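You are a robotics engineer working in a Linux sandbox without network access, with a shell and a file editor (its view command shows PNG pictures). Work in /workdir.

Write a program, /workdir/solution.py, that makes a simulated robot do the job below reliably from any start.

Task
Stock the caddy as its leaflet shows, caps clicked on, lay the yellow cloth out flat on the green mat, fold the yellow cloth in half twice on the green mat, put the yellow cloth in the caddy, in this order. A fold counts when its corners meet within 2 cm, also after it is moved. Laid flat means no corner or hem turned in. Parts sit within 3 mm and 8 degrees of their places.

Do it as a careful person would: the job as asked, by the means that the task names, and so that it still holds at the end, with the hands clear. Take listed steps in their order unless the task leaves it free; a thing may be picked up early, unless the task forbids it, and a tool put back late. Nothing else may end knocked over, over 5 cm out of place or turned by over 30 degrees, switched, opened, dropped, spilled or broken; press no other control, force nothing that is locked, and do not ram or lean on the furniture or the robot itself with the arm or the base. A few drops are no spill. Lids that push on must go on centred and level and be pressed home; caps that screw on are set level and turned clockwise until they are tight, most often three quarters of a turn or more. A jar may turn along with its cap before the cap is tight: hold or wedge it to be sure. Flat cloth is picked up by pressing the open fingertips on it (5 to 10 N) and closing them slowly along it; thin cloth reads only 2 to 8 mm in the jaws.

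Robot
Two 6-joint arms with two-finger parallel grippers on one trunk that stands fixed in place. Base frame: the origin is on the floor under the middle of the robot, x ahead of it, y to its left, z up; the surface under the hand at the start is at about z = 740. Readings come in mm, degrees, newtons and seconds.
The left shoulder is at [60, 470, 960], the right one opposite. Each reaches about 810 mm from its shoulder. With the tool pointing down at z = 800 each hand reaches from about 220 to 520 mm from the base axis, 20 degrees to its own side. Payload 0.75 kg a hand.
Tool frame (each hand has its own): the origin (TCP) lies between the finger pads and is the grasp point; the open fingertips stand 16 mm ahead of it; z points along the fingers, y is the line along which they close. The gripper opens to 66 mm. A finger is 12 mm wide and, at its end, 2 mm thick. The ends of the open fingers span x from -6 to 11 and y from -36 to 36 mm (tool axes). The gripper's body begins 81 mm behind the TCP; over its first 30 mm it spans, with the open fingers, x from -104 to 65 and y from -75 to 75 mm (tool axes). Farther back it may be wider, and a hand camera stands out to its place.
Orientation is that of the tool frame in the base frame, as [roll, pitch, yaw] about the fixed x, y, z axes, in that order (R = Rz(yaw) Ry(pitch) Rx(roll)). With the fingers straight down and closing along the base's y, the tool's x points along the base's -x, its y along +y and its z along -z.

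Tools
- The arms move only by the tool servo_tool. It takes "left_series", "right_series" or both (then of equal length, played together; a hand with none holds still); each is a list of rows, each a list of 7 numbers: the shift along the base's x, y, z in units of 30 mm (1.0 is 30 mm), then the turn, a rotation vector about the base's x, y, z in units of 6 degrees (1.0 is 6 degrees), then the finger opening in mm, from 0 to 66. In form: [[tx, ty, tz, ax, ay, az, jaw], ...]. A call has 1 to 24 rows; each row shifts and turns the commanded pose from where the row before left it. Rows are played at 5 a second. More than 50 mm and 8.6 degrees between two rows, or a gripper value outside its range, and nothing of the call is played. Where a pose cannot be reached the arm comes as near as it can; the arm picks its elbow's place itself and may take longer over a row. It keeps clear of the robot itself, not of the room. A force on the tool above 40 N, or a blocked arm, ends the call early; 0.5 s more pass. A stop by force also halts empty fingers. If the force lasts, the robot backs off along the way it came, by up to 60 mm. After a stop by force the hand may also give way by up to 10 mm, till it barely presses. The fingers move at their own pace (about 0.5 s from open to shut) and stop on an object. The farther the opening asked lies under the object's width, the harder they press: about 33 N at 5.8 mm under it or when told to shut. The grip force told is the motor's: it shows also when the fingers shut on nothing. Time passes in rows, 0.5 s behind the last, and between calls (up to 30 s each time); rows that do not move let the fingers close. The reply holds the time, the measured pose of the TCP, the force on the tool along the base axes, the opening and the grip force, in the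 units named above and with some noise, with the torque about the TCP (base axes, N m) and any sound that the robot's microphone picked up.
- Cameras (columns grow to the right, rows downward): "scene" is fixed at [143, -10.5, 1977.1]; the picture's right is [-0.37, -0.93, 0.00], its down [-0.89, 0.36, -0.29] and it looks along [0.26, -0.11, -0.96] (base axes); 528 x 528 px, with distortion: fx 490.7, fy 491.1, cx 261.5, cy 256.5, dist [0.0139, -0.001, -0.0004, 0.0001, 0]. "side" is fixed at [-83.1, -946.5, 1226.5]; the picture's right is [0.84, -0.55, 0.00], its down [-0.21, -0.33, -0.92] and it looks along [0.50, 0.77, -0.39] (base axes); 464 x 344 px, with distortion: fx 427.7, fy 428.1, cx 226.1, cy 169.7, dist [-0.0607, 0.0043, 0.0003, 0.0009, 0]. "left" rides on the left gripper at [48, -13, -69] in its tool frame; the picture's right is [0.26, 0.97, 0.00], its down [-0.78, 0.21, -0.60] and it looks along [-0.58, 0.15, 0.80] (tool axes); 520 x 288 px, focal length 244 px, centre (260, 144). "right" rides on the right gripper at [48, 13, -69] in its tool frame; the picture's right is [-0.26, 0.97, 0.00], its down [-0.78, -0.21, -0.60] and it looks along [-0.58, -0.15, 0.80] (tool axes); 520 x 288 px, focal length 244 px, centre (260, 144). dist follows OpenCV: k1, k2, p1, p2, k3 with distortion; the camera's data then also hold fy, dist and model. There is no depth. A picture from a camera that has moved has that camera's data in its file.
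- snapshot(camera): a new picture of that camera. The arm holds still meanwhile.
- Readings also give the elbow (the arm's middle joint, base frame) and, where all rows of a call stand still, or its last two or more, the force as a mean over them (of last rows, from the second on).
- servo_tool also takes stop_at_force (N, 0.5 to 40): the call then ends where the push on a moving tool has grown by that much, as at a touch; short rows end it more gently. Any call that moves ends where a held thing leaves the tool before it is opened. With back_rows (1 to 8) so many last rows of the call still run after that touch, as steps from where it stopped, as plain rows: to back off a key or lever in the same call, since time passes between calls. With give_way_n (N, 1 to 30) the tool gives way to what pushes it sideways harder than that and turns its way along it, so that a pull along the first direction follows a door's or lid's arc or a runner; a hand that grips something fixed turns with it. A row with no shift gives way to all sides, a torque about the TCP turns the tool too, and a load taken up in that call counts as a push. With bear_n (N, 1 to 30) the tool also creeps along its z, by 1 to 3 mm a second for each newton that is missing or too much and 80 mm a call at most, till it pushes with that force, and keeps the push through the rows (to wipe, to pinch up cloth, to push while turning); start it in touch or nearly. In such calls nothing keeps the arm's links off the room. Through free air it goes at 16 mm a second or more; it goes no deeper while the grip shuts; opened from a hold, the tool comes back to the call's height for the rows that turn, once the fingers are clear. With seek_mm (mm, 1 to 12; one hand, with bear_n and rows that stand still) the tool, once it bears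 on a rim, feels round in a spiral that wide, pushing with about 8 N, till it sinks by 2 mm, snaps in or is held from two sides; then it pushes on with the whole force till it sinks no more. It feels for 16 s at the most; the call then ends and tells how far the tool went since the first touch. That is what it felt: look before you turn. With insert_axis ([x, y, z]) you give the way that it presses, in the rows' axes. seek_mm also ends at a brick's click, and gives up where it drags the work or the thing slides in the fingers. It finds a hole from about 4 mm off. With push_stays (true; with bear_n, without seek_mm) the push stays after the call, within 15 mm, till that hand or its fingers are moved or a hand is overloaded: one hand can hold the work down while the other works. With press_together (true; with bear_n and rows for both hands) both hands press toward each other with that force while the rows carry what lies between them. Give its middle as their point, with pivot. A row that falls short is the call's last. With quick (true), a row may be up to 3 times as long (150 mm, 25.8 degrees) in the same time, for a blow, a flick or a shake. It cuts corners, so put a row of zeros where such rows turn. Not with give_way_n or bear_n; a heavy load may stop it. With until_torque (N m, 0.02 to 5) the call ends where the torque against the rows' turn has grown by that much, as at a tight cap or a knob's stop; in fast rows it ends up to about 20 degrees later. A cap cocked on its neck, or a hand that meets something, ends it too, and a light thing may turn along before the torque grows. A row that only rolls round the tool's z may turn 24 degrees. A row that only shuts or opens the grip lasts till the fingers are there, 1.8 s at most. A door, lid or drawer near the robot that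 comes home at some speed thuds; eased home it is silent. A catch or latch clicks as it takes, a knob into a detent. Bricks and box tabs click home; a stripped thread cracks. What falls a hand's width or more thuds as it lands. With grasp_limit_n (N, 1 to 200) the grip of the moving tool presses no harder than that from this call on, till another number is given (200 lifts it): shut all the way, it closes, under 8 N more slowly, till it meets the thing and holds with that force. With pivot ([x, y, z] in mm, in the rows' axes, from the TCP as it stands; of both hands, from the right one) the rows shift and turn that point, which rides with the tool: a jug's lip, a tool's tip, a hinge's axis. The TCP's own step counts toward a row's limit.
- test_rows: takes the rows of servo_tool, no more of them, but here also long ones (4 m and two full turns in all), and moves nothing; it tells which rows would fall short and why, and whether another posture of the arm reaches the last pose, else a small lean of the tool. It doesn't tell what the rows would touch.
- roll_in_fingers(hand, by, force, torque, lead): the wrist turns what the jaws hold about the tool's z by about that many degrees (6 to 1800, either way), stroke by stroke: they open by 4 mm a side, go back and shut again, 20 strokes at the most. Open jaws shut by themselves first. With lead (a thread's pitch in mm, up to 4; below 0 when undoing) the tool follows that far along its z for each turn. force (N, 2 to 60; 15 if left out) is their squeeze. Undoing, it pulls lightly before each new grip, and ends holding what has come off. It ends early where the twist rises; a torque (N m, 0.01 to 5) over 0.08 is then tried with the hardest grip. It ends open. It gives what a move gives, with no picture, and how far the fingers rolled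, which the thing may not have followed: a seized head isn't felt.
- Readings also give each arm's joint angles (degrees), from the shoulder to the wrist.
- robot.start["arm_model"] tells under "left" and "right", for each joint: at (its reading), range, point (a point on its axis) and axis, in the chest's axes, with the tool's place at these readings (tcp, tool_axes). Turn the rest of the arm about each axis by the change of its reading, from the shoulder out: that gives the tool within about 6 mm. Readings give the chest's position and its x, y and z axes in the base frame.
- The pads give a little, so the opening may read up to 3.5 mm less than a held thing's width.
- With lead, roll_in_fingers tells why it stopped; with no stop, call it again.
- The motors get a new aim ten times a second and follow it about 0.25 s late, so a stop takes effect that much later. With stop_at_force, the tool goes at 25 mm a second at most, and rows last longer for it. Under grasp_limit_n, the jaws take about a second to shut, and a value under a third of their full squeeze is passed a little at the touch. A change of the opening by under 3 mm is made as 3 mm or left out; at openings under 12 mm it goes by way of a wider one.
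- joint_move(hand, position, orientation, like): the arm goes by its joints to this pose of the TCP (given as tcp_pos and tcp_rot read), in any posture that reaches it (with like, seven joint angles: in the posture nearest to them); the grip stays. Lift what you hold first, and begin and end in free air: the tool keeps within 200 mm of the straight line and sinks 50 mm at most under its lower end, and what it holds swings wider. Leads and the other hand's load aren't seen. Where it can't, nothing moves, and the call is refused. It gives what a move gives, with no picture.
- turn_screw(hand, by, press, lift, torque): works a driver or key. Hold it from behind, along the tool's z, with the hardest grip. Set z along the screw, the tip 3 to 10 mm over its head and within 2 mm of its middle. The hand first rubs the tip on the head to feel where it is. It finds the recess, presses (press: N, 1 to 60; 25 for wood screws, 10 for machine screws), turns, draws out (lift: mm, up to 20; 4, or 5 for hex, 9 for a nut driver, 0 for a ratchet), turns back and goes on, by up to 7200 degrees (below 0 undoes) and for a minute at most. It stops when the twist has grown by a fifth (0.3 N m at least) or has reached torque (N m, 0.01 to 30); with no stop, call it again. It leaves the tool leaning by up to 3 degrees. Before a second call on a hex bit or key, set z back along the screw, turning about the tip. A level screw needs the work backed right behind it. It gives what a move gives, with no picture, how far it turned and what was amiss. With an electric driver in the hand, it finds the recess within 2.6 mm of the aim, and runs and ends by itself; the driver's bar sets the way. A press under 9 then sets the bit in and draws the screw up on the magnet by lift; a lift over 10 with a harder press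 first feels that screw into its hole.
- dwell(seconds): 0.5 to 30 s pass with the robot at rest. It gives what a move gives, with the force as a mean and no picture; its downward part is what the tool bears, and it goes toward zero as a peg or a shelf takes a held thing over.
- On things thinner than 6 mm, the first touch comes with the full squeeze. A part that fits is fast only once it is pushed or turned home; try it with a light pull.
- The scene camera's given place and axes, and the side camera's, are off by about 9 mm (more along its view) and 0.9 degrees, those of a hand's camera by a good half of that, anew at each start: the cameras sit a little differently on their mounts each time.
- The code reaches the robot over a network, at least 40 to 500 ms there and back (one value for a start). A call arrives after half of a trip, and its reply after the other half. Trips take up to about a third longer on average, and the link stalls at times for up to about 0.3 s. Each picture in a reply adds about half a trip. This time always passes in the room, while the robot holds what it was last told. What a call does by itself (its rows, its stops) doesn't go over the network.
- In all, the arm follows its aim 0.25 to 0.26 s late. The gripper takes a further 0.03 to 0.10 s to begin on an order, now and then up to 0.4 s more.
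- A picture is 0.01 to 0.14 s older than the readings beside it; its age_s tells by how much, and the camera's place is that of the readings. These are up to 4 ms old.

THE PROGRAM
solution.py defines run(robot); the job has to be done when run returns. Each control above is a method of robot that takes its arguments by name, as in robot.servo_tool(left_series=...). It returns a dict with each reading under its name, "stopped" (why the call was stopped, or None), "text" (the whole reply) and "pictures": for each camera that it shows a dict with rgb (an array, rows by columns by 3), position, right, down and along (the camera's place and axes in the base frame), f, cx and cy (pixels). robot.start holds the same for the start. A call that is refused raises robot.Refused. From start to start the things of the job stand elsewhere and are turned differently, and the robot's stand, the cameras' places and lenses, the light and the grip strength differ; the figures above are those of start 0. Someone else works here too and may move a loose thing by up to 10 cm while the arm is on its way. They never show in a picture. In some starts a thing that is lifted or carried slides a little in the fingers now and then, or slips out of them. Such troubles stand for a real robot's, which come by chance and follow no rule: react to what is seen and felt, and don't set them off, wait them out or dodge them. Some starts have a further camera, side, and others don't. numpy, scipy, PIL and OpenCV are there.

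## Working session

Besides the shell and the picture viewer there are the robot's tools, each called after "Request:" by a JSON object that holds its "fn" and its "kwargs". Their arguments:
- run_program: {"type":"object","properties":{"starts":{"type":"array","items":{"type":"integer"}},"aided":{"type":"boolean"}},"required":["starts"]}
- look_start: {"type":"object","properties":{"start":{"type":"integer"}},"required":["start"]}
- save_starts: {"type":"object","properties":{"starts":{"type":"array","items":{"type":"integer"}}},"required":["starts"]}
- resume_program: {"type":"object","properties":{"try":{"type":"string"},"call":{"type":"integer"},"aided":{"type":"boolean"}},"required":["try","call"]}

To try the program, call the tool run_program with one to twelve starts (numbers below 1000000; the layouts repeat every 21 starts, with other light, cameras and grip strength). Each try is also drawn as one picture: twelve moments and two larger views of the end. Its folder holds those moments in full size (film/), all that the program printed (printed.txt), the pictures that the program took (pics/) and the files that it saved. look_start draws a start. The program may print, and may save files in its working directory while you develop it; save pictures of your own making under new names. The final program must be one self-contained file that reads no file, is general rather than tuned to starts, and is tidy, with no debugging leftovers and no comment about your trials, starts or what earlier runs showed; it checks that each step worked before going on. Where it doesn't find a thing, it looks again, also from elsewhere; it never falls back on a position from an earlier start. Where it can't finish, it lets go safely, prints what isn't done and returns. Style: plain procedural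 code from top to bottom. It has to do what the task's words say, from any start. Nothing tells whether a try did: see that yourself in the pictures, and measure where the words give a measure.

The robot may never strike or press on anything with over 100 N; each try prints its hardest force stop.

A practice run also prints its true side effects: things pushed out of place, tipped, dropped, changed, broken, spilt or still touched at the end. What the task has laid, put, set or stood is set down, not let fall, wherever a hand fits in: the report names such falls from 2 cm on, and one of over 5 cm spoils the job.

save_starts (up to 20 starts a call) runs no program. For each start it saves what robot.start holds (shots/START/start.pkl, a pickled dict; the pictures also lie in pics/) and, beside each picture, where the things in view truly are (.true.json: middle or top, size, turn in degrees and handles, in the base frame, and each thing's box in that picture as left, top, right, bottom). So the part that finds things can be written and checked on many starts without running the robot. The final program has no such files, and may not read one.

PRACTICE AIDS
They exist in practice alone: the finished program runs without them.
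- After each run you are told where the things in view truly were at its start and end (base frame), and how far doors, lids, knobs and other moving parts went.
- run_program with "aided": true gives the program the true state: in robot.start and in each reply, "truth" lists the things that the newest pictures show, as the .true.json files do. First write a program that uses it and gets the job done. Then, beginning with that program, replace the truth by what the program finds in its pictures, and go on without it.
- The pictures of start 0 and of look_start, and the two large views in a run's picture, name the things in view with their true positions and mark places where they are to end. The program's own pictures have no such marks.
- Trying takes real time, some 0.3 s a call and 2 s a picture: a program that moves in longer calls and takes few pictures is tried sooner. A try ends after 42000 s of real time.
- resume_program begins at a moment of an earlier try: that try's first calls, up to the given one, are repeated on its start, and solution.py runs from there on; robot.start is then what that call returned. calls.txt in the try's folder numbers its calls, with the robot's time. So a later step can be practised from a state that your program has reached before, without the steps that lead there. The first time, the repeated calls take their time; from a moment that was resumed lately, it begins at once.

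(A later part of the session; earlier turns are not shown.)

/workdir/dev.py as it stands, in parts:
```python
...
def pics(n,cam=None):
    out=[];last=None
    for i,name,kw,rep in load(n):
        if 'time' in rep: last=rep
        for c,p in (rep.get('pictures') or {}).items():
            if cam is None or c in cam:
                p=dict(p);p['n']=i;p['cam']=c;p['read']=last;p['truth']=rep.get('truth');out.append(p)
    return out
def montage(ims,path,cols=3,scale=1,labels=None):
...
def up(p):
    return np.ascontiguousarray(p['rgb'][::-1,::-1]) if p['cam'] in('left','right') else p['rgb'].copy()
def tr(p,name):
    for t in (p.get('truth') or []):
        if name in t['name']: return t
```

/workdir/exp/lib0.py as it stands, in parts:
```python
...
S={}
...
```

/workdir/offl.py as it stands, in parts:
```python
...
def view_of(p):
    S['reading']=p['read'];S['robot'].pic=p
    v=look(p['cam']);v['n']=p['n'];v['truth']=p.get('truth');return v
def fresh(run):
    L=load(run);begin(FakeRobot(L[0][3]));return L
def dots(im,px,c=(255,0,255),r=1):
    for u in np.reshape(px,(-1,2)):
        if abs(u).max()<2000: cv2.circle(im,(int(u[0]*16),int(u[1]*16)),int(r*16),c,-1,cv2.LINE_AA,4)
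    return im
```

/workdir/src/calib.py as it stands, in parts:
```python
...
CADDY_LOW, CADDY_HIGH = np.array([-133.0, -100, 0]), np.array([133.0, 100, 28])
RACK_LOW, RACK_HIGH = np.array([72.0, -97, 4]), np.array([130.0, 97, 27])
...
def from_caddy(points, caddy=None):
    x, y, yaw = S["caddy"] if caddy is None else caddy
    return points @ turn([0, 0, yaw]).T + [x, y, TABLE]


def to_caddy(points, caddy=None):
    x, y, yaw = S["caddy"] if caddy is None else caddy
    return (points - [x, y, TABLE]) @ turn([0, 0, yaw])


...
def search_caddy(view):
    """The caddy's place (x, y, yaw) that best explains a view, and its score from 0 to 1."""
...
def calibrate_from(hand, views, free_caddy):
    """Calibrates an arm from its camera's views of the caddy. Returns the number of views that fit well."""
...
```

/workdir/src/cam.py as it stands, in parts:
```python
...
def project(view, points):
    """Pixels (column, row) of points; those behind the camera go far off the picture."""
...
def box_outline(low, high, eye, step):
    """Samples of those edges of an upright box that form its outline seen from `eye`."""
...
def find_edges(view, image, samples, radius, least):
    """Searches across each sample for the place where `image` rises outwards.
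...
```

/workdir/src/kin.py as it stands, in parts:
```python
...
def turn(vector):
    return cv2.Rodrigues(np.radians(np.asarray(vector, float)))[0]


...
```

```bash
cd /workdir && cat src/kin.py src/cam.py src/motion.py
```

```text
import numpy as np
import cv2
from scipy import ndimage
from scipy.optimize import least_squares
from scipy.spatial.transform import Rotation

# Lengths are in mm and angles in degrees. A pose is a pair (position, rotation matrix).

HANDS = ("left", "right")
TABLE = 740.0
UP = np.array([0.0, 0.0, 1.0])
SHOULDER = {"left": np.array([60.0, 470.0, 960.0]), "right": np.array([60.0, -470.0, 960.0])}
UPPER_ARM = np.array([59.55, 0.0, 300.0])
FOREARM = 300.0
HAND_LENGTH = 199.7
FLANGE_TO_TOOL = np.array([[0.0, 0, 1], [0, 1, 0], [-1, 0, 0]])
JOINT_LOW = np.array([-170, -100, 20, -170, -100, -170])
JOINT_HIGH = np.array([170, 67, 172, 170, 122, 170])
OPEN = 66.0
TIP = 16.0

S = {}  # what the program knows at the moment: readings, commands, calibration, places of things


# ---------------------------------------------------------------- geometry and kinematics

def unit(v):
    return np.asarray(v, float) / max(np.linalg.norm(v), 1e-9)


def wrap(angle):
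    return (angle + 180.0) % 360.0 - 180.0


def heading(v):
    return np.degrees(np.arctan2(v[1], v[0]))


def towards(angle):
    return np.array([np.cos(np.radians(angle)), np.sin(np.radians(angle)), 0.0])


def at(xy, z):
    return np.array([xy[0], xy[1], z], float)


def turn(vector):
    return cv2.Rodrigues(np.radians(np.asarray(vector, float)))[0]


def turn_vector(R):
    return Rotation.from_matrix(R).as_rotvec(degrees=True)


def tool_frame(azimuth, lean, roll=0.0):
    """Fingers leaning from straight down towards azimuth; without roll they close along a level line."""
    return turn([0, 0, azimuth]) @ turn([0, -lean, 0]) @ turn([0, 0, roll]) @ np.diag([-1.0, 1, -1])


def chain(hand, q):
    """Axes of the six joints, a point on each, and the tool's pose."""
    R = turn([0, 0, q[0]])
    axes = [UP, R[:, 1], R[:, 1]]
    elbow = SHOULDER[hand] + R @ turn([0, q[1], 0]) @ UPPER_ARM
    R = R @ turn([0, q[1] + q[2] - 90, 0])
    wrist = elbow + FOREARM * R[:, 0]
    axes.append(R[:, 0])
    R = R @ turn([q[3], 0, 0])
    axes.append(R[:, 1])
    R = R @ turn([0, q[4], 0]) @ turn([q[5], 0, 0])
    axes.append(R[:, 0])
    points = [SHOULDER[hand], SHOULDER[hand], elbow, wrist, wrist, wrist]
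    return np.array(axes), np.array(points), (wrist + HAND_LENGTH * R[:, 0], R @ FLANGE_TO_TOOL)


def joints_for(hand, pose, near=None):
    """Joint angles for a pose, elbow up, with the wrist turned nearest to `near`."""
    p, R = pose
    d = p - HAND_LENGTH * R[:, 2] - SHOULDER[hand]
    upper, span = np.linalg.norm(UPPER_ARM), np.linalg.norm(d)
    rise = np.degrees(np.arctan2(d[2], np.hypot(d[0], d[1])))
    at_shoulder = np.degrees(np.arccos(np.clip((upper**2 + span**2 - FOREARM**2) / (2 * upper * span), -1, 1)))
    at_wrist = np.degrees(np.arccos(np.clip((FOREARM**2 + span**2 - upper**2) / (2 * FOREARM * span), -1, 1)))
    q0 = heading(d)
    q1 = np.degrees(np.arctan2(UPPER_ARM[2], UPPER_ARM[0])) - rise - at_shoulder
    q2 = at_wrist - rise + 90 - q1
    M = (turn([0, 0, q0]) @ turn([0, at_wrist - rise, 0])).T @ R @ FLANGE_TO_TOOL.T
    q3, q5 = np.degrees([np.arctan2(M[1, 0], -M[2, 0]), np.arctan2(M[0, 1], M[0, 2])])
    q4 = np.degrees(np.arccos(np.clip(M[0, 0], -1, 1)))
    options = [np.array([q0, q1, q2, q3, q4, q5]), np.array([q0, q1, q2, q3 + 180, -q4, q5 + 180])]
    if near is None:
        options[1][3:] = wrap(options[1][3:])
        return min(options, key=lambda q: abs(q[3]))
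    return min((near + wrap(q - near) for q in options), key=lambda q: np.abs(q - near).sum())


def within_limits(q):
    return bool(np.all(q >= JOINT_LOW) and np.all(q <= JOINT_HIGH))


def blend(a, b, s):
    return a[0] + s * (b[0] - a[0]), turn(s * turn_vector(b[1] @ a[1].T)) @ a[1]


def gravity_levers(hand, q):
    """How strongly the arm's weight turns each joint, in rough units."""
    axes, points, (tcp, _) = chain(hand, q)
    masses = [(0.5 * (points[1] + points[2]), 0.8, 2), (0.5 * (points[2] + points[3]), 0.9, 3),
              (0.6 * points[3] + 0.4 * tcp, 1.0, 5)]
    levers = np.zeros(6)
    for middle, mass, joints in masses:
        levers[:joints] += mass * (np.cross(middle - points, -UP) * axes).sum(1)[:joints] / 1000
    return levers

# ---------------------------------------------------------------- cameras and outlines

def project(view, points):
    """Pixels (column, row) of points; those behind the camera go far off the picture."""
    c = (points - view["t"]) @ view["R"]
    depth = c[..., 2:]
    xy = np.where(depth > 5, c[..., :2] / np.maximum(depth, 5), 50.0)
    r2 = np.minimum((xy**2).sum(-1, keepdims=True), 1.5)
    return xy * (1 + view["k"][0] * r2 + view["k"][1] * r2**2) * view["f"] + view["centre"]


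def rays(view, pixels):
    seen = (np.asarray(pixels, float) - view["centre"]) / view["f"]
    xy = seen
    for _ in range(4):
        r2 = (xy**2).sum(-1, keepdims=True)
        xy = seen / (1 + view["k"][0] * r2 + view["k"][1] * r2**2)
    d = np.concatenate([xy, np.ones_like(xy[..., :1])], -1) @ view["R"].T
    return d / np.linalg.norm(d, axis=-1, keepdims=True)


def on_plane(view, pixels, z):
    d = rays(view, pixels)
    return view["t"] + d * (z - view["t"][2]) / np.minimum(d[..., 2:], -1e-3)


def sample(image, pixels, outside=0.0, order=1):
    return ndimage.map_coordinates(image, [pixels[..., 1], pixels[..., 0]], order=order, cval=outside)


def raw_view(name, picture):
    """A picture with its camera as the robot reports it."""
    u, _, v = np.linalg.svd(np.array([picture["right"], picture["down"], picture["along"]], float).T)
    return {"name": name, "rgb": picture["rgb"], "R": u @ v, "t": np.array(picture["position"], float),
            "f": np.array([picture["f"], picture.get("fy", picture["f"])], float),
            "centre": np.array([picture["cx"], picture["cy"]]) - 0.5, "k": list(picture.get("dist", [0, 0]))[:2],
            "free": np.ones(picture["rgb"].shape[:2], np.float32)}


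def nudged(view, x):
    """The view with its camera turned (x[:3]) and shifted (x[3:6]) in its own axes."""
    return dict(view, R=view["R"] @ turn(x[:3]), t=view["t"] + view["R"] @ x[3:6])


def line_samples(a, b, outward, step):
    """Rows of (point, tangent, outward direction) along a straight edge."""
    count = max(2, int(np.linalg.norm(b - a) / step))
    points = a + ((np.arange(count) + 0.5) / count)[:, None] * (b - a)
    return np.c_[points, np.tile(np.r_[unit(b - a), outward], (count, 1))]


def box_outline(low, high, eye, step):
    """Samples of those edges of an upright box that form its outline seen from `eye`."""
    ends, out = np.array([low, high], float), []
    for along in range(3):
        i, j = (along + 1) % 3, (along + 2) % 3
        for si in (0, 1):
            for sj in (0, 1):
                if ((eye[i] > ends[si, i]) == si) == ((eye[j] > ends[sj, j]) == sj):
                    continue
                a, outward = ends[0].copy(), np.zeros(3)
                a[i], a[j] = ends[si, i], ends[sj, j]
                outward[i], outward[j] = 2 * si - 1, 2 * sj - 1
                b = a.copy()
                b[along] = ends[1, along]
                out.append(line_samples(a, b, outward, step))
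    return np.vstack(out)


def find_edges(view, image, samples, radius, least):
    """Searches across each sample for the place where `image` rises outwards.

    Returns the pixels found, the outline's normals and which samples found an edge."""
    points = samples[:, :3]
    start = project(view, points)
    along = project(view, points + 0.5 * samples[:, 3:6]) - start
    along /= np.maximum(np.linalg.norm(along, axis=1, keepdims=True), 1e-9)
    normal = along[:, ::-1] * [1, -1]
    normal *= np.sign(((project(view, points + 0.5 * samples[:, 6:9]) - start) * normal).sum(1))[:, None]
    steps = np.arange(-radius - 1, radius + 1.01, 0.5)
    line = start[:, None] + steps[:, None] * normal[:, None]
    profile = sum(sample(image, line + k * along[:, None], np.nan) for k in (-1, 0, 1)) / 3
    free = sample(view["free"], line, order=0)
    rise = np.nan_to_num(profile[:, 2:] - profile[:, :-2]) * free[:, 1:-1]
    steps = steps[1:-1]
    row = np.arange(len(points))
    best = np.clip((rise * np.exp(-0.7 * (steps / radius)**2)).argmax(1), 1, len(steps) - 2)
    before, peak, after = rise[row, best - 1], rise[row, best], rise[row, best + 1]
    offset = steps[best] + 0.5 * np.clip(0.5 * (before - after) / np.minimum(before - 2 * peak + after, -1e-6), -1, 1)
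    found = (peak > least) & (free[:, len(steps) // 2 + 1] > 0) & (peak >= before) & (peak >= after)
    return start + offset[:, None] * normal, normal, found


def edge_errors(view, points, pixels, normals):
    return ((project(view, points) - pixels) * normals).sum(1)

# ---------------------------------------------------------------- moving the arms

PLAY = np.array([0.1, 0.75, 0.42, 0.5, 0.25, 0.1])  # how far each joint trails its command through friction


class Stuck(Exception):
    """The step at hand cannot be carried on."""


def call(tool, **arguments):
    try:
        reply = getattr(S["robot"], tool)(**arguments)
    except S["robot"].Refused as refusal:
        raise Stuck(f"{tool} was refused: {refusal}")
    if "time" in reply:
        S["reading"] = reply
    return reply


def reading(hand, name):
    return S["reading"][f"{hand}_{name}"]


def read_joints(hand):
    mirror = 1 if hand == "right" else -1
    return np.delete(reading(hand, "joint angles"), 2) * np.array([mirror, 1, 1, mirror, 1, mirror])


def tool_pose(hand):
    """Where the tool truly is: the readings with the calibration applied."""
    q, model = read_joints(hand), S["model"][hand]
    p, R = chain(hand, q + model[:6])[2]
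    return p + model[6:9] + reading(hand, "tcp_pos") - chain(hand, q)[2][0], R


def true_joints(hand):
    return joints_at(hand, tool_pose(hand), read_joints(hand))


def joints_at(hand, pose, near=None):
    return joints_for(hand, (pose[0] - S["model"][hand][6:9], pose[1]), near)


def reachable(hand, pose):
    return within_limits(joints_at(hand, pose))


def rows_for(hand, joints, jaws):
    """Rows that lead a hand from where it is through these joint angles, making up for friction."""
    q, play = true_joints(hand), S["play"][hand]
    offset = S["model"][hand][:6]
    last = chain(hand, q - offset + PLAY * play)[2]
    rows = []
    for goal, jaw in zip(joints, jaws):
        play = np.clip(play + (goal - q) / 0.15, -1, 1)
        q = goal
        pose = chain(hand, q - offset + PLAY * play)[2]
        rows.append(np.r_[(pose[0] - last[0]) / 30, turn_vector(pose[1] @ last[1].T) / 6, jaw])
        last = pose
    S["play"][hand] = play
    return np.array(rows)


def send(rows, **options):
    """Plays rows for one hand or both. True if all of them ran."""
    count = len(next(iter(rows.values())))
    split = {hand: [] for hand in rows}
    for i in range(count):
        parts = max(int(max(np.linalg.norm(r[i, :3]) * 30 / 49, np.linalg.norm(r[i, 3:6]) * 6 / 8.4)) + 1
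                    for r in rows.values())
        for hand, r in rows.items():
            split[hand] += [[float(v) for v in (*(r[i, :6] / parts), r[i, 6])]] * parts
    for first in range(0, len(next(iter(split.values()))), 24):
        series = {hand + "_series": r[first:first + 24] for hand, r in split.items()}
        reply = call("servo_tool", **series, **options)
        S["sounds"] += " ".join(str(value) for key, value in reply.items() if "sound" in key or "heard" in key)
        if reply["stopped"] or any("out of reach" in key for key in reply):
            dbg("STOP", reply["stopped"], [(k, v) for k, v in reply.items() if "out of reach" in k])
            for hand in rows:
                S["play"][hand] = np.zeros(6)
            return False
    return True


def steps_between(a, b, step):
    turned = np.linalg.norm(turn_vector(b[1] @ a[1].T))
    return int(max(np.linalg.norm(b[0] - a[0]) / step, turned / min(7.0, step / 3))) + 1


def follow(paths, step=38.0, jaws=None, **options):
    """Moves hands in straight lines through their lists of poses, in time with each other."""
    S["jaw"].update(jaws or {})
    last = {hand: tool_pose(hand) for hand in paths}
    joints = {hand: [true_joints(hand)] for hand in paths}
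    for goals in zip(*paths.values()):
        goals = dict(zip(paths, goals))
        count = max(steps_between(last[hand], goals[hand], step) for hand in paths)
        for hand in paths:
            for k in range(1, count + 1):
                joints[hand].append(joints_at(hand, blend(last[hand], goals[hand], k / count), joints[hand][-1]))
        last = goals
    return send({hand: rows_for(hand, q[1:], [S["jaw"][hand]] * len(q)) for hand, q in joints.items()}, **options)


def go(hand, *poses, jaw=None, **options):
    return follow({hand: poses}, jaws=None if jaw is None else {hand: jaw}, **options)


def swing(goals, jaw=None):
    """Moves hands through free air by their joints, which also unwinds the wrists."""
    ends = {hand: (true_joints(hand), joints_at(hand, pose)) for hand, pose in goals.items()}
    count = 1
    for hand, (a, b) in ends.items():
        way = [chain(hand, a + (b - a) * s)[2] for s in np.linspace(0, 1, 7)]
        count = max(count, int(6 * max(max(np.linalg.norm(v[0] - u[0]) / 44,
                                           np.linalg.norm(turn_vector(v[1] @ u[1].T)) / 7.8)
                                       for u, v in zip(way, way[1:]))) + 1)
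        if jaw is not None:
            S["jaw"][hand] = jaw
    shares = np.arange(1, count + 1)[:, None] / count
    send({hand: rows_for(hand, a + (b - a) * shares, [S["jaw"][hand]] * count) for hand, (a, b) in ends.items()})
    for hand, pose in goals.items():
        if np.abs(true_joints(hand) - ends[hand][1]).max() > 25:
            p, R = chain(hand, ends[hand][1] - S["model"][hand][:6])[2]
            mirror = 1 if hand == "right" else -1
            like = np.insert(ends[hand][1] * np.array([mirror, 1, 1, mirror, 1, mirror]), 2, 0.0)
            call("joint_move", hand=hand, position=p.tolist(), like=like.tolist(),
                 orientation=Rotation.from_matrix(R).as_euler("xyz", degrees=True).tolist())


def settle(goals, within=1.5, tries=3):
    """Repeats a short move until the soft joints have brought the tools to their poses."""
    for _ in range(tries):
        off = {hand: [pose] for hand, pose in goals.items() if np.linalg.norm(tool_pose(hand)[0] - pose[0]) > within}
        if off:
            follow(off)


def still(hands, jaws, **options):
    """Rows that only work the fingers, one for each opening in `jaws`."""
    for hand in hands:
        S["jaw"][hand] = jaws[-1]
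    return send({hand: np.c_[np.zeros((len(jaws), 6)), jaws] for hand in hands}, **options)


def shifted(pose, by):
    return pose[0] + by, pose[1]


def pose_with(point, place, R):
    """The pose that brings a point given in the tool's frame to a place."""
    return place - R @ point, R
```

```bash
cd /workdir && cat src/calib.py; cat build.py devlog.py dev.py offl.py t1.py
```

```text
# ---------------------------------------------------------------- colours

def hue_sat_val(view):
    """Hue in degrees, saturation and brightness, with the camera's colour cast taken out once it is known."""
    if "hsv" not in view:
        rgb = view["rgb"].astype(np.float32) * S["gain"].get(view["name"], np.ones(3)).astype(np.float32) / 255
        view["hsv"] = cv2.split(cv2.cvtColor(cv2.GaussianBlur(rgb, (0, 0), 0.7), cv2.COLOR_RGB2HSV))
    return view["hsv"]


def ramp(value, low, high):
    return np.clip((value - low) / (high - low), 0, 1)


def hue_near(hue, middle, width, soft=4.0):
    return ramp(width - np.abs(wrap(hue - middle)), -soft, soft)


def mat_colour(view):
    hue, sat, val = hue_sat_val(view)
    return hue_near(hue, 152, 35) * ramp(sat, 0.15, 0.25) * ramp(val, 0.1, 0.16)


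def mat_brightness(view):
    on_mat = mat_colour(view) > 0.9
    return float(np.median(hue_sat_val(view)[2][on_mat])) if on_mat.sum() > 200 else 0.4


# ---------------------------------------------------------------- the caddy, and calibration on it

# In the caddy's own frame: origin under its middle, x towards the rack.
CADDY_LOW, CADDY_HIGH = np.array([-133.0, -100, 0]), np.array([133.0, 100, 28])
RACK_LOW, RACK_HIGH = np.array([72.0, -97, 4]), np.array([130.0, 97, 27])
TRAY_MIDDLE = np.array([-29.0, 0, 4])
MODEL_SPREAD = np.array([1.2, 0.8, 0.8, 2.5, 2.5, 2.5, 10, 10, 4, 0.4, 0.4, 0.4, 4, 4, 7])


def from_caddy(points, caddy=None):
    x, y, yaw = S["caddy"] if caddy is None else caddy
    return points @ turn([0, 0, yaw]).T + [x, y, TABLE]


def to_caddy(points, caddy=None):
    x, y, yaw = S["caddy"] if caddy is None else caddy
    return (points - [x, y, TABLE]) @ turn([0, 0, yaw])


def camera_in_tool(hand):
    side = 1 if hand == "right" else -1
    u, _, v = np.linalg.svd([[-0.2557 * side, -0.7759, -0.5768], [0.9668, -0.205 * side, -0.1526 * side],
                             [0, -0.5967, 0.8025]])
    return {"R": u @ v, "t": np.array([48, 12.7 * side, -69.5])}


def finger_outline(opening):
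    """Samples of the fingertips' edges that the hand's own camera sees, in the tool's frame."""
    out = []
    for side in (-1, 1):
        y = opening / 2
        far, near = np.array([0.1, side * (y + 0.35), 16]), np.array([10.0, side * (y + 0.55), 16.4])
        inner, outer = np.array([-0.347, side * 0.09, -1]), np.array([0.216, side * 0.4, -1])
        back = near + [0, side * 0.5, 0]
        out += [line_samples(far + inner, far + 25 * inner, [-1, -side, 0], 2),
                line_samples(0.9 * far + 0.1 * near, 0.15 * far + 0.85 * near, [0, -side, 3], 1),
                line_samples(back + outer, back + 19 * outer, [1, side, 1], 2)]
    return np.vstack(out)


def clear_of_fingers(view, opening):
    camera = nudged(dict(view, **camera_in_tool(view["name"])), S["model"][view["name"]][9:])
    hidden = np.zeros(view["rgb"].shape[:2], np.uint8)
    for side in (-1, 1):
        finger = np.array([[0, 0, 16], [10, 1, 16.5], [-24, 6, -54], [24, 27, -44], [22, 22, -26], [-20, 25, -54]])
        pixels = project(camera, (finger + [0, opening / 2, 0]) * [1, side, 1])
        cv2.fillConvexPoly(hidden, cv2.convexHull(np.clip(pixels, -3000, 3000).astype(np.int32)), 1)
    margin = 9 if view["name"] in S["gain"] else 31
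    return (1 - cv2.dilate(hidden, np.ones((margin, margin), np.uint8))).astype(np.float32)


def calibrated(raw, model):
    """A hand camera's view put right by a model: six joint offsets, a shift, and the camera's seat."""
    axes, points, _ = raw["chain"]
    view = nudged(raw, model[9:])
    for axis, point, offset in list(zip(axes, points, model))[::-1]:
        R = turn(axis * offset)
        view["R"], view["t"] = R @ view["R"], point + R @ (view["t"] - point)
    view["t"] = view["t"] + model[6:9]
    return view


def look(name):
    raw = raw_view(name, call("snapshot", camera=name)["pictures"][name])
    if name not in HANDS:
        return nudged(raw, S["model"][name])
    raw["chain"] = chain(name, read_joints(name))
    raw["free"] = clear_of_fingers(raw, reading(name, "gripper_width"))
    return dict(calibrated(raw, S["model"][name]), raw=raw)


def fit_mount(hand, views):
    """Finds how the camera sits on the hand from the outline of the open fingers."""
    background = np.max([view["rgb"].max(2) for view in views], 0)
    image = cv2.GaussianBlur(np.minimum(background, 130).astype(np.float32), (0, 0), 0.7)
    camera = dict(views[0], **camera_in_tool(hand), free=np.ones(image.shape, np.float32))
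    samples, x = finger_outline(OPEN), np.zeros(6)
    for radius in (40, 25, 12, 6, 3):
        pixels, normals, found = find_edges(nudged(camera, x), image, samples, radius, 6)
        edges = samples[found, :3], pixels[found], normals[found]
        x = least_squares(lambda x: np.r_[softened(edge_errors(nudged(camera, x), *edges), radius / 6),
                                          0.5 * x / MODEL_SPREAD[9:]], x).x
    S["model"][hand][9:] = x
    S["fingers"][hand] = camera, edges


def softened(errors, scale):
    """Errors whose squares grow ever more slowly beyond `scale`, so that strays count little."""
    return np.sign(errors) * scale * np.sqrt(np.log1p((errors / scale)**2))


def grid(xs, ys, z):
    return np.array([[x, y, z] for x in xs for y in ys], float)


def caddy_patches(view):
    """Pairs of points on and round the caddy and a map of the colour that belongs there."""
    _, sat, val = hue_sat_val(view)
    level = mat_brightness(view)
    white = ramp(sat, 0.28, 0.18) * ramp(val, 0.9 * level, 1.2 * level)
    dark = ramp(val, 0.75 * level, 0.55 * level) * ramp(sat, 0.6, 0.45)
    around = np.vstack([grid(np.linspace(-130, 110, 8), (-116, 116), 10), grid([-152], np.linspace(-90, 90, 6), 10)])
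    patches = [(grid(np.linspace(-120, 52, 6), np.linspace(-88, 88, 6), 8), white),
               (grid((80, 101, 122), np.linspace(-88, 88, 8), 27), dark), (around, mat_colour(view))]
    return [(points, np.where(view["free"] > 0, cv2.blur(colour, (3, 3)), 0.4)) for points, colour in patches]


def search_caddy(view):
    """The caddy's place (x, y, yaw) that best explains a view, and its score from 0 to 1."""
    patches = caddy_patches(view)
    best, score = np.array([520.0, -150.0, 0.0]), 0.0
    for reach, step, yaws in ((330, 15, np.arange(-24, 25, 8)), (16, 4, np.arange(-6, 7, 2))):
        shifts = grid(*[np.arange(-reach, reach + 1, step)] * 2, 0)
        centre, score = best, 0.0
        for yaw in yaws:
            caddy = centre + [0, 0, yaw]
            scores = np.mean([sample(colour, project(view, from_caddy(points, caddy) + shifts[:, None]), 0.3, 0).mean(1)
                              for points, colour in patches], 0)
            if scores.max() > score:
                best, score = caddy + shifts[scores.argmax()], scores.max()
    return best, score


def aimed_at_caddy(view, reach):
    """The view with its camera turned so that the caddy appears where it is known to be."""
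    patches = [(from_caddy(points), colour) for points, colour in caddy_patches(view)]
    angles = np.linspace(-reach, reach, 13)
    tries = [nudged(view, np.array([a, b, c, 0, 0, 0])) for a in angles for b in angles for c in angles[2:11:2]]
    return max(tries, key=lambda v: sum(sample(colour, project(v, points), 0.4, 0).mean() for points, colour in patches))


def caddy_edges(view, radius, caddy=None):
    """Points of the caddy's outline and the rack's, in the caddy's frame, with their pixels and normals."""
    eye = to_caddy(view["t"], caddy)
    shell, rack = box_outline(CADDY_LOW, CADDY_HIGH, eye, 6), box_outline(RACK_LOW, RACK_HIGH, eye, 4)
    at_rim = eye + (rack[:, :3] - eye) * ((CADDY_HIGH[2] - eye[2]) / (rack[:, 2:3] - eye[2]))
    rack = rack[(np.abs(at_rim[:, :2]) < RACK_HIGH[:2] + 0.5).all(1)]
    shell[:, 6:] *= -1
    samples = np.vstack([shell, rack])
    R = turn([0, 0, (S["caddy"] if caddy is None else caddy)[2]])
    placed = np.c_[from_caddy(samples[:, :3], caddy), samples[:, 3:6] @ R.T, samples[:, 6:] @ R.T]
    image = cv2.GaussianBlur(view["rgb"].min(2).astype(np.float32), (0, 0), 0.6)
    pixels, normals, found = find_edges(view, image, placed, radius, 10)
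    return samples[found, :3], pixels[found], normals[found]


def fitted_to_caddy(view, radii, spread=(3, 3, 3, 12, 12, 12)):
    """The view with its camera moved so that the caddy's outline fits, and the edges that agree."""
    x = np.zeros(6)
    for radius in radii:
        points, pixels, normals = caddy_edges(nudged(view, x), radius)
        placed = from_caddy(points)
        x = least_squares(lambda x: np.r_[softened(edge_errors(nudged(view, x), placed, pixels, normals), radius / 5),
                                          x / spread], x).x
    good = np.abs(edge_errors(nudged(view, x), placed, pixels, normals)) < 1.0
    return nudged(view, x), (points[good], pixels[good], normals[good])


def adjust(hand, sightings, free_caddy):
    """Fits a hand's model, and if asked the caddy's place, to the edges seen in several views."""
    camera, fingers = S["fingers"][hand]

    def errors(x):
        caddy = S["caddy"] + x[15:] * free_caddy
        seen = [edge_errors(calibrated(raw, x[:15]), from_caddy(points, caddy), pixels, normals)
                for raw, (points, pixels, normals) in sightings]
        return np.r_[0.35 * softened(np.concatenate(seen), 1.0),
                     softened(edge_errors(nudged(camera, x[9:15]), *fingers), 0.5),
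                     0.6 * x[:15] / MODEL_SPREAD, 0.001 * x[15:]]

    x = least_squares(errors, np.r_[S["model"][hand], 0, 0, 0], x_scale="jac").x
    S["model"][hand], S["caddy"] = x[:15], S["caddy"] + x[15:] * free_caddy


def learn_colour_cast(name, views):
    floor = from_caddy(grid(np.linspace(-95, 40, 8), np.linspace(-65, 65, 8), 4))
    seen = []
    for view in views:
        pixels = project(view, floor)
        rgb = np.stack([sample(view["rgb"][..., c], pixels, order=0) for c in range(3)], 1).astype(float)
        seen += [c / c.mean() for c, free in zip(rgb, sample(view["free"], pixels, order=0))
                 if free and 0.7 * c.max() < c.min() and 90 < c.max() < 250]
    S["gain"][name] = 1 / np.median(seen, 0) if len(seen) > 10 else np.ones(3)


def calibrate_from(hand, views, free_caddy):
    """Calibrates an arm from its camera's views of the caddy. Returns the number of views that fit well."""
    raws = [view["raw"] for view in views]
    fit_mount(hand, raws)
    S["gain"][hand] = np.ones(3)
    for raw in raws:
        raw["free"] = clear_of_fingers(raw, OPEN)
    sightings = []
    for raw in raws:
        view = calibrated(raw, S["model"][hand])
        rough = aimed_at_caddy(view, 4.5 if sightings else 8)
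        edges = max((fitted_to_caddy(v, (9, 6, 4, 2.5))[1] for v in (view, rough)), key=lambda e: len(e[0]))
        if len(edges[0]) > 60:
            sightings.append((raw, edges))
            adjust(hand, sightings, free_caddy)
    for radius in (4, 2.5):
        sightings = [(raw, caddy_edges(calibrated(raw, S["model"][hand]), radius)) for raw in raws]
        adjust(hand, sightings, free_caddy)
    views = [calibrated(raw, S["model"][hand]) for raw in raws]
    learn_colour_cast(hand, views)
    agreeing = [(np.abs(edge_errors(view, from_caddy(points), pixels, normals)) < 1).sum()
                for view, (_, (points, pixels, normals)) in zip(views, sightings)]
    dbg("calib", hand, S["model"][hand].round(1), S["caddy"].round(1), np.array(agreeing), np.array([len(s[1][0]) for s in sightings]), S["gain"][hand].round(2).tolist())
    return views, sum(count > 60 for count in agreeing)


def begin(robot):
    S.clear()
    S.update(robot=robot, reading=robot.start, sounds="", gain={}, fingers={}, jaw={hand: OPEN for hand in HANDS},
             play={hand: np.zeros(6) for hand in HANDS},
             model={"left": np.zeros(15), "right": np.zeros(15), "scene": np.zeros(6), "side": np.zeros(6)})

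import sys
s=''.join(open(f).read()+'\n' for f in sys.argv[1:])+open('/workdir/devlog.py').read()
compile(s,'solution.py','exec')
open('/workdir/solution.py','w').write(s)

# ---- dev logging (not part of the final program)
import pickle as _pk
class _Log:
    def __init__(s, r):
        s._r = r; s.Refused = r.Refused; s.start = r.start; s.n = 0; s.truth = r.start.get('truth'); s.t = 0
        s._f = open('log.pkl', 'wb'); s._w('start', {}, r.start)
    def _w(s, name, kw, rep):
        _pk.dump((s.n, name, kw, rep), s._f); s._f.flush()
    def __getattr__(s, name):
        f = getattr(s._r, name)
        def g(**kw):
            rep = f(**kw); s.n += 1
            if rep.get('truth'): s.truth = rep['truth']
            s.t = rep.get('time', s.t)
            s._w(name, kw, rep)
            return rep
        return g
_run = run
def run(robot):
    import builtins
    lg = _Log(robot)
    globals()['LOG'] = lg
    globals()['print'] = lambda *a, **k: builtins.print('[%d %.0fs]' % (lg.n, lg.t), *a, flush=True, **k)
    np.set_printoptions(precision=1, suppress=True, linewidth=200)
    _run(lg)
def dbg(*a):
    import builtins
    with open('dbg.txt','a') as f: builtins.print('[%d %.0fs]' % (LOG.n, LOG.t), *a, file=f)
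def true(name):
    for t in LOG.truth or []:
        if name in t['name']: return t
import pickle,glob,numpy as np,cv2
np.set_printoptions(precision=2,suppress=True,linewidth=200)
def rundir(n):
    return glob.glob('/workdir/runs/%03d_*'%int(n))[0] if str(n).isdigit() else n
def load(n):
    out=[]
    with open(rundir(n)+'/log.pkl','rb') as f:
        while True:
            try: out.append(pickle.load(f))
            except Exception: break
    return out
def pics(n,cam=None):
    out=[];last=None
    for i,name,kw,rep in load(n):
        if 'time' in rep: last=rep
        for c,p in (rep.get('pictures') or {}).items():
            if cam is None or c in cam:
                p=dict(p);p['n']=i;p['cam']=c;p['read']=last;p['truth']=rep.get('truth');out.append(p)
    return out
def montage(ims,path,cols=3,scale=1,labels=None):
    o=[]
    h=max(i.shape[0] for i in ims);w=max(i.shape[1] for i in ims)
    for k,im in enumerate(ims):
        if im.ndim==2: im=np.dstack([im]*3)
        b=np.zeros((h,w,3),np.uint8);b[:im.shape[0],:im.shape[1]]=im
        b=cv2.resize(b,None,fx=scale,fy=scale,interpolation=cv2.INTER_CUBIC if scale>1 else cv2.INTER_AREA)
        b=np.ascontiguousarray(b[:,:,::-1])
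        if labels: cv2.putText(b,str(labels[k]),(4,18),0,0.6,(255,0,255),2)
        o.append(b)
    while len(o)%cols:o.append(np.zeros_like(o[0]))
    cv2.imwrite(path,np.vstack([np.hstack(o[i:i+cols]) for i in range(0,len(o),cols)]),[cv2.IMWRITE_JPEG_QUALITY,92])
def up(p):
    return np.ascontiguousarray(p['rgb'][::-1,::-1]) if p['cam'] in('left','right') else p['rgb'].copy()
def tr(p,name):
    for t in (p.get('truth') or []):
        if name in t['name']: return t
# offline helpers: load the source modules without a robot
from dev import *
import os
def dbg(*a):
    if not QUIET: print(*a)
QUIET=False
for m in ('kin','cam','motion','calib','parts','stock','cloth','fold'):
    if os.path.exists(f'/workdir/src/{m}.py'): exec(open(f'/workdir/src/{m}.py').read())
class FakeRobot:
    Refused=RuntimeError
    def __init__(s,start): s.start=start
    def snapshot(s,camera): return {'pictures':{camera:s.pic}}
def view_of(p):
    S['reading']=p['read'];S['robot'].pic=p
    v=look(p['cam']);v['n']=p['n'];v['truth']=p.get('truth');return v
def fresh(run):
    L=load(run);begin(FakeRobot(L[0][3]));return L
def dots(im,px,c=(255,0,255),r=1):
    for u in np.reshape(px,(-1,2)):
        if abs(u).max()<2000: cv2.circle(im,(int(u[0]*16),int(u[1]*16)),int(r*16),c,-1,cv2.LINE_AA,4)
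    return im
from offl import *
ims=[]
for st in(1,3):
    r=f'runs/003_start{st}';L=fresh(r)
    V=[view_of(p) for p in pics(r,['right']) if p['n'] in(3,5,7,11,17,21,23,27)]
    S['caddy']=search_caddy(V[0])[0]
    calibrate_from('right',V,1)
    V=[view_of(p) for p in pics(r,['left']) if p['n']>0]
    V,_=calibrate_from('left',V,0)
    for v in (V[0],V[2],V[4]):
        im=(v['rgb']*(.6+.4*v['free'][...,None])).astype(np.uint8);e=caddy_edges(v,3);dots(im,project(v,from_caddy(e[0])),r=.5);ims.append(im[::-1,::-1][:200,120:440])
montage(ims,'v/a.jpg',3,1.6)
```

```bash
cd /workdir && cat exp/e1.py exp/lib0.py; python3 - <<'E'
from dev import *
ims=[];lab=[]
for st in (1,3):
    for p in pics(f'runs/003_start{st}',['left']):
        if p['n']>0: ims.append(up(p));lab.append(f"{st}:{p['n']} {np.round(p['read']['left_tcp_pos'])}")
montage(ims,'v/a.jpg',3,1,lab)
E
cat shots/1/*scene*.true.json 2>/dev/null | head -50; ls shots/1 shots/1/* 
```

```text
def run(robot):
    init(robot)
    c=np.array(true('white cleaning caddy')['centre'])
    y=c[1]
    move('left',[330,330,1000],frame(-20,0))
    for p,az,t in [((400,y,1000),0,0),((450,y,920),0,0),((450,y,920),30,0),((450,y-30,920),-30,0),((520,y,860),0,0),((540,y+30,830),20,10),((540,y-30,830),10,10),((560,y,880),20,20),((560,y,850),20,35),((520,y+50,900),40,20),((480,y,1000),20,-20),((560,y,950),10,45),((430,y+100,960),-30,0)]:
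        move('right',p,frame(az,t));show('right');snap('right')
    for j in (40,20,0):
        move('right',jaw=j,hold=2);show('right');snap('right')
    move('right',[300,-450,1050],frame(0,0),jaw=66)
    for p,az,t in [((380,y+220,1000),-60,0),((440,y+200,950),-60,15),((480,y+200,900),-50,30),((350,y+200,950),-30,10),((450,y+250,900),-90,20)]:
        move('left',p,frame(az,t));show('left');snap('left')
    snap('scene')
import numpy as np, cv2
from scipy.spatial.transform import Rotation as Rot
S={}
def frame(az,tilt,roll=0):
    return (Rot.from_euler('z',az,degrees=True)*Rot.from_euler('y',-tilt,degrees=True)*Rot.from_euler('z',roll,degrees=True)).as_matrix()@np.diag([-1.,1,-1])
def pose(h):
    r=S['r']; return np.array(r[h+'_tcp_pos'],float),Rot.from_euler('xyz',r[h+'_tcp_rot'],degrees=True).as_matrix()
def init(robot):
    S['robot']=robot;S['r']=robot.start
    for h in('left','right'):
        S[h]=pose(h);S[h+'jaw']=min(66,robot.start[h+'_gripper_width'])
def rv(R): return Rot.from_matrix(R).as_rotvec(degrees=True)
def moves(goals,step=45,hold=0,**kw):
    n=1
    d={}
    for h,(p,R,jaw) in goals.items():
        p0,R0=S[h]
        p=p0 if p is None else np.array(p,float);R=R0 if R is None else R
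        if jaw is not None:S[h+'jaw']=jaw
        d[h]=(p-p0,rv(R@R0.T));S[h]=(p,R)
        n=max(n,int(np.ceil(np.linalg.norm(d[h][0])/step)),int(np.ceil(np.linalg.norm(d[h][1])/8)))
    rows={h:[list(map(float,[*(a/n/30),*(b/n/6),S[h+'jaw']]))]*n+[[0,0,0,0,0,0,S[h+'jaw']]]*hold for h,(a,b) in d.items()}
    for i in range(0,n+hold,24):
        r=S['robot'].servo_tool(**{h+'_series':rows[h][i:i+24] for h in rows},**kw);S['r']=r
        if r['stopped'] or any('out of reach' in k for k in r):
            dbg('stopped',r['stopped'])
            for h in goals:S[h]=pose(h)
            break
    for k in r:
        if 'reach' in k or 'sound' in k or 'heard' in k: dbg(k,r[k])
    return r
def move(h,p=None,R=None,jaw=None,**kw): return moves({h:(p,R,jaw)},**kw)
def snap(c): return S['robot'].snapshot(camera=c)['pictures'][c]
def show(h,tag=''):
    p,R=pose(h);r=S['r']
    dbg(tag,h,p,'err',p-S[h][0],rv(R@S[h][1].T),'F',r[h+'_contact_force'],'w',r[h+'_gripper_width'],r[h+'_grasp_force'])

SH={'left':np.array([60,470,960.]),'right':np.array([60,-470,960.])}
def aim(h,p,mint=0,roll=None,yaw=None):
    p=np.array(p,float);d=p-SH[h];az=np.degrees(np.arctan2(d[1],d[0]))
    for t in range(mint,100,2):
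        R=frame(az,t);w=p-199.7*R[:,2]-SH[h]
        if np.linalg.norm(w)<585 and not (w[2]>300 and t<(w[2]-300)/3):break
    return frame(az,t,0 if yaw is None else yaw-az)
def cloth(tag=''):
    c=true('cloth')
    if c: dbg(tag,'cloth',c['centre'],c['own_corners'],c['lies_open'],c['top_z'])
    return c
def pinch(h,p,R,jaw=40,f=7):
    p=np.array([p[0],p[1],740.])
    move(h,p-R[:,2]*16+[0,0,70],R,jaw)
    move(h,S[h][0]+p-R[:,2]*16+[0,0,14]-pose(h)[0],step=20);show(h,'near')
    r=S['robot'].servo_tool(**{h+'_series':[[0,0,0,0,0,0,jaw]]*6+[[0,0,0,0,0,0,jaw*(7-k)/8] for k in range(8)]+[[0,0,0,0,0,0,0]]*2},bear_n=f,insert_axis=[0,0,-1]);S['r']=r
    dbg({k:v for k,v in r.items() if k not in('text','truth') and 'joint' not in k and 'chest' not in k})
    S[h]=pose(h);S[h+'jaw']=0;show(h,'pinched')
shots/1/start.pkl

shots/1:
pics
start.pkl

shots/1/pics:
000_left.json
000_left.png
000_left.true.json
000_right.json
000_right.png
000_right.true.json
000_scene.json
000_scene.png
000_scene.true.json
000_side.json
000_side.png
000_side.true.json
```

View /workdir/v/a.jpg

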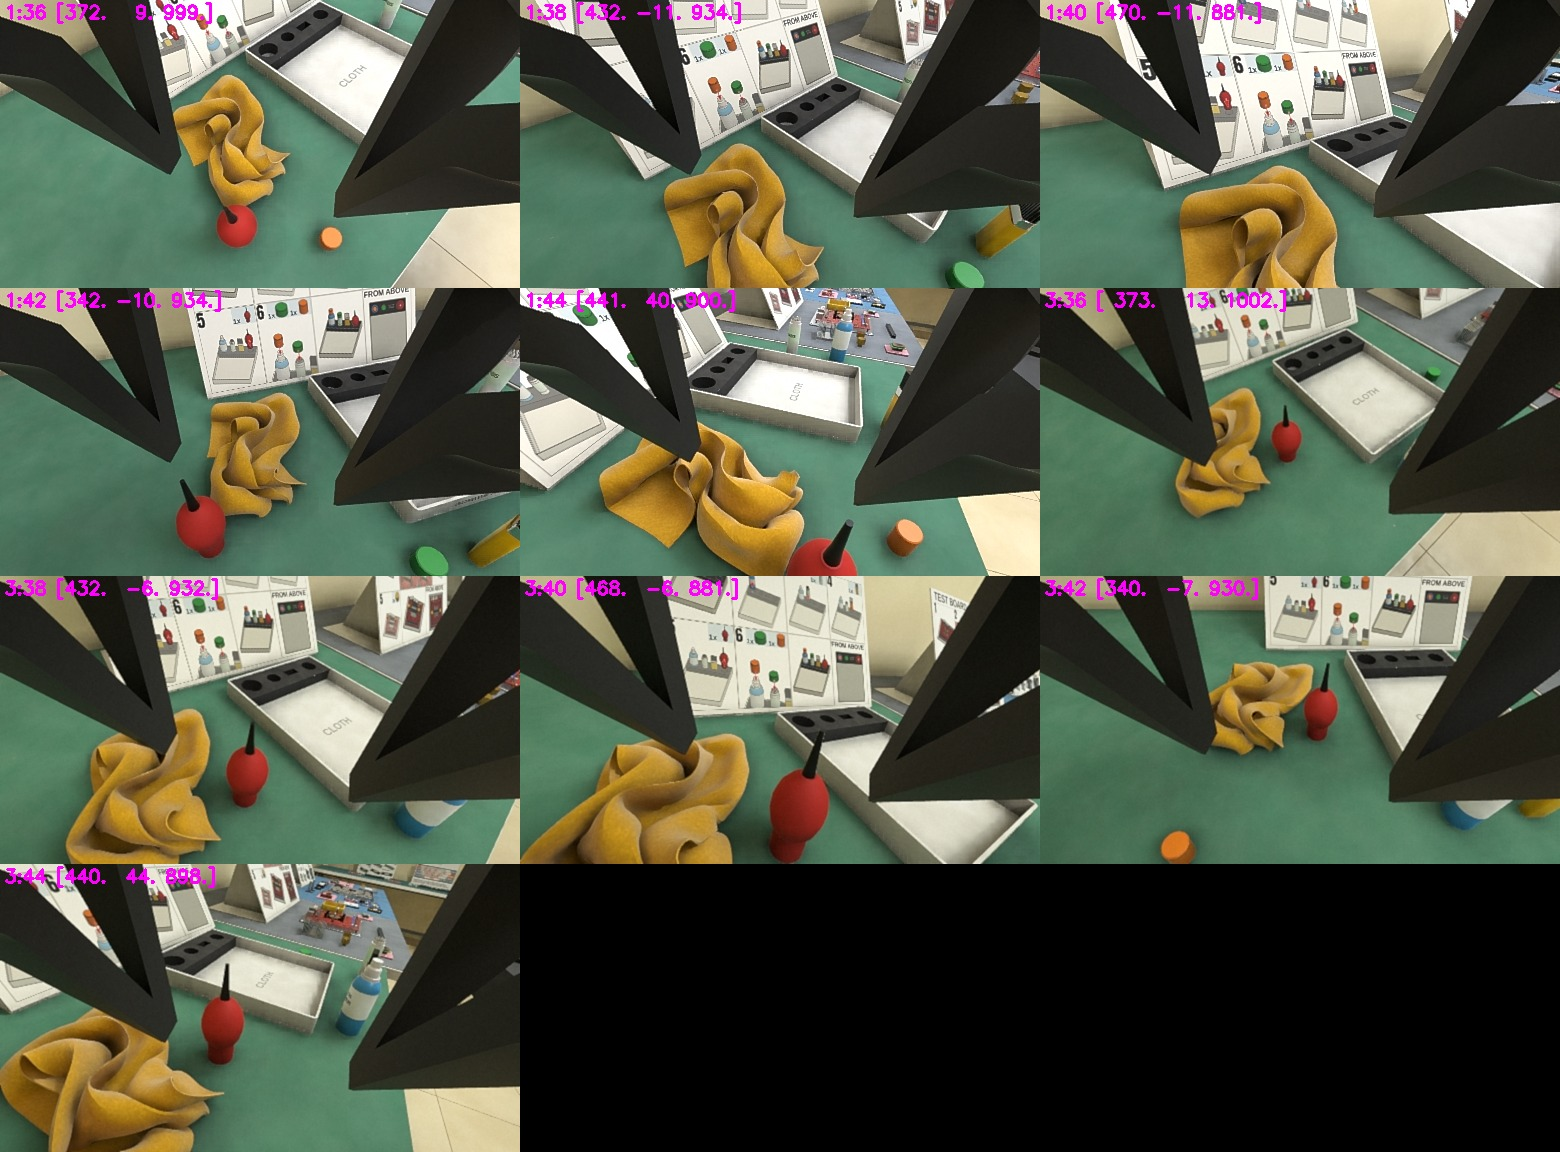

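```bash
cd /workdir && python3 - <<'E'
s=open('src/calib.py').read()
old=s[s.index("def caddy_edges"):s.index("def fitted_to_caddy")]
new='''def greenness(view):
    rgb = view["rgb"] * S["gain"].get(view["name"], np.ones(3))
    return cv2.GaussianBlur((rgb[..., 1] - rgb[..., 0]).astype(np.float32), (0, 0), 0.7)


def brightness(view):
    return cv2.GaussianBlur(view["rgb"].min(2).astype(np.float32), (0, 0), 0.6)


def caddy_edges(view, radius, caddy=None):
    """Points of the caddy's outline and the rack's, in the caddy's frame, with their pixels and normals."""
    eye = to_caddy(view["t"], caddy)
    shell, rack = box_outline(CADDY_LOW, CADDY_HIGH, eye, 6), box_outline(RACK_LOW, RACK_HIGH, eye, 4)
    at_rim = eye + (rack[:, :3] - eye) * ((CADDY_HIGH[2] - eye[2]) / (rack[:, 2:3] - eye[2]))
    rack = rack[(np.abs(at_rim[:, :2]) < RACK_HIGH[:2] + 0.5).all(1)]
    R = turn([0, 0, (S["caddy"] if caddy is None else caddy)[2]])
    edges = []
    for samples, image, least in ((shell, greenness(view), 5), (rack, brightness(view), 10)):
        placed = np.c_[from_caddy(samples[:, :3], caddy), samples[:, 3:6] @ R.T, samples[:, 6:] @ R.T]
        pixels, normals, found = find_edges(view, image, placed, radius, least)
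        edges.append((samples[found, :3], pixels[found], normals[found]))
    return tuple(np.vstack(column) for column in zip(*edges))


'''
s=s.replace(old,new).replace("2.5, 10, 10, 4,","2.5, 5, 5, 3,")
open('src/calib.py','w').write(s)
E
cat > t1.py <<'E'
from offl import *
ims=[]
for st in(1,2,3,4):
    r=f'runs/003_start{st}';L=fresh(r)
    V=[view_of(p) for p in pics(r,['right']) if p['n'] in(3,5,7,11,17,21,23,27)]
    S['caddy']=search_caddy(V[0])[0]
    calibrate_from('right',V,1)
    print(tr(L[0][3],'white cleaning caddy')['centre'])
    V=[view_of(p) for p in pics(r,['left']) if p['n']>0]
    V,_=calibrate_from('left',V,0)
    for v in (V[0],V[2],V[4]):
        im=(v['rgb']*(.6+.4*v['free'][...,None])).astype(np.uint8);e=caddy_edges(v,3);dots(im,project(v,from_caddy(e[0])),r=.5);ims.append(im[::-1,::-1][:200,120:440])
montage(ims,'v/a.jpg',3,1.6)
E
time python3 t1.py
```

```text
calib right [-0.  -0.5 -0.   1.9  2.5  0.2  0.   0.  -5.   0.2  0.   0.   1.2 -0.8  7. ] [ 489.1 -254.6    0.7] [166 126 126 102 117 115 171 154] [168 126 126 102 117 115 177 155] [1.0, 0.99, 1.01]
[500.0, -260.0, 754.0]
calib left [ 4.9  0.6 -0.4 -3.8  9.2  7.8  9.9  6.   0.6  0.6  0.3 -0.6 -2.7  1.8 -3.3] [ 489.1 -254.6    0.7] [97  8 13  0 57] [103  11  16   0  79] [0.98, 0.99, 1.03]
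calib right [ 0.  -0.1 -0.4 -1.1  1.4  2.1  0.   0.  -5.4 -0.2 -0.6  0.4  0.9  0.1 -1.1] [ 497.5 -211.6   -0.2] [163 130 120 110 118 118 151 127] [163 131 123 110 119 118 161 132] [1.03, 0.99, 0.98]
[500.0, -210.0, 754.0]
calib left [-0.9  0.   0.2  1.9 -1.9 -0.4 -3.  -3.4 -1.3  0.2  0.1 -0.4 -0.5 -3.2 16.4] [ 497.5 -211.6   -0.2] [168 143 122 138 173] [168 143 122 140 173] [1.06, 0.98, 0.97]
calib right [ 0.   0.2 -0.9  1.9  0.  -3.2  0.   0.  -3.8  0.2 -0.   0.1 -4.3  3.6 -7.5] [ 550.4 -253.7    0.5] [213 189 133 139 129 120 171 190] [213 189 134 139 133 125 176 190] [0.98, 0.97, 1.06]
[550.0, -260.0, 754.0]
calib left [ 0.1 -0.1 -0.1  0.9 -0.5 -2.5 -6.2 -0.2 -1.   0.3 -0.5 -0.3  0.6  1.1  7.2] [ 550.4 -253.7    0.5] [176 160 134 115 147] [176 164 134 116 147] [0.97, 0.97, 1.06]
calib right [ 0.  -0.5 -0.1  2.4 -0.3  0.6 -0.  -0.  -5.  -0.1  0.   0.6 -3.6 -2.3  3.5] [ 498.8 -251.4    0.5] [149 138 116  94 125 130 141 122] [157 138 117  94 125 130 158 125] [0.96, 0.98, 1.06]
[500.0, -260.0, 754.0]
calib left [-0.9  0.3 -0.6  4.4  0.3 -1.9 -5.8  1.4 -2.5  0.8  0.3  0.1 -0.4 -0.8 -1. ] [ 498.8 -251.4    0.5] [172 173  77  72 198] [173 176  77  75 198] [0.95, 0.98, 1.08]
real	0m21.634s
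user	0m29.625s
sys	0m0.215s
```

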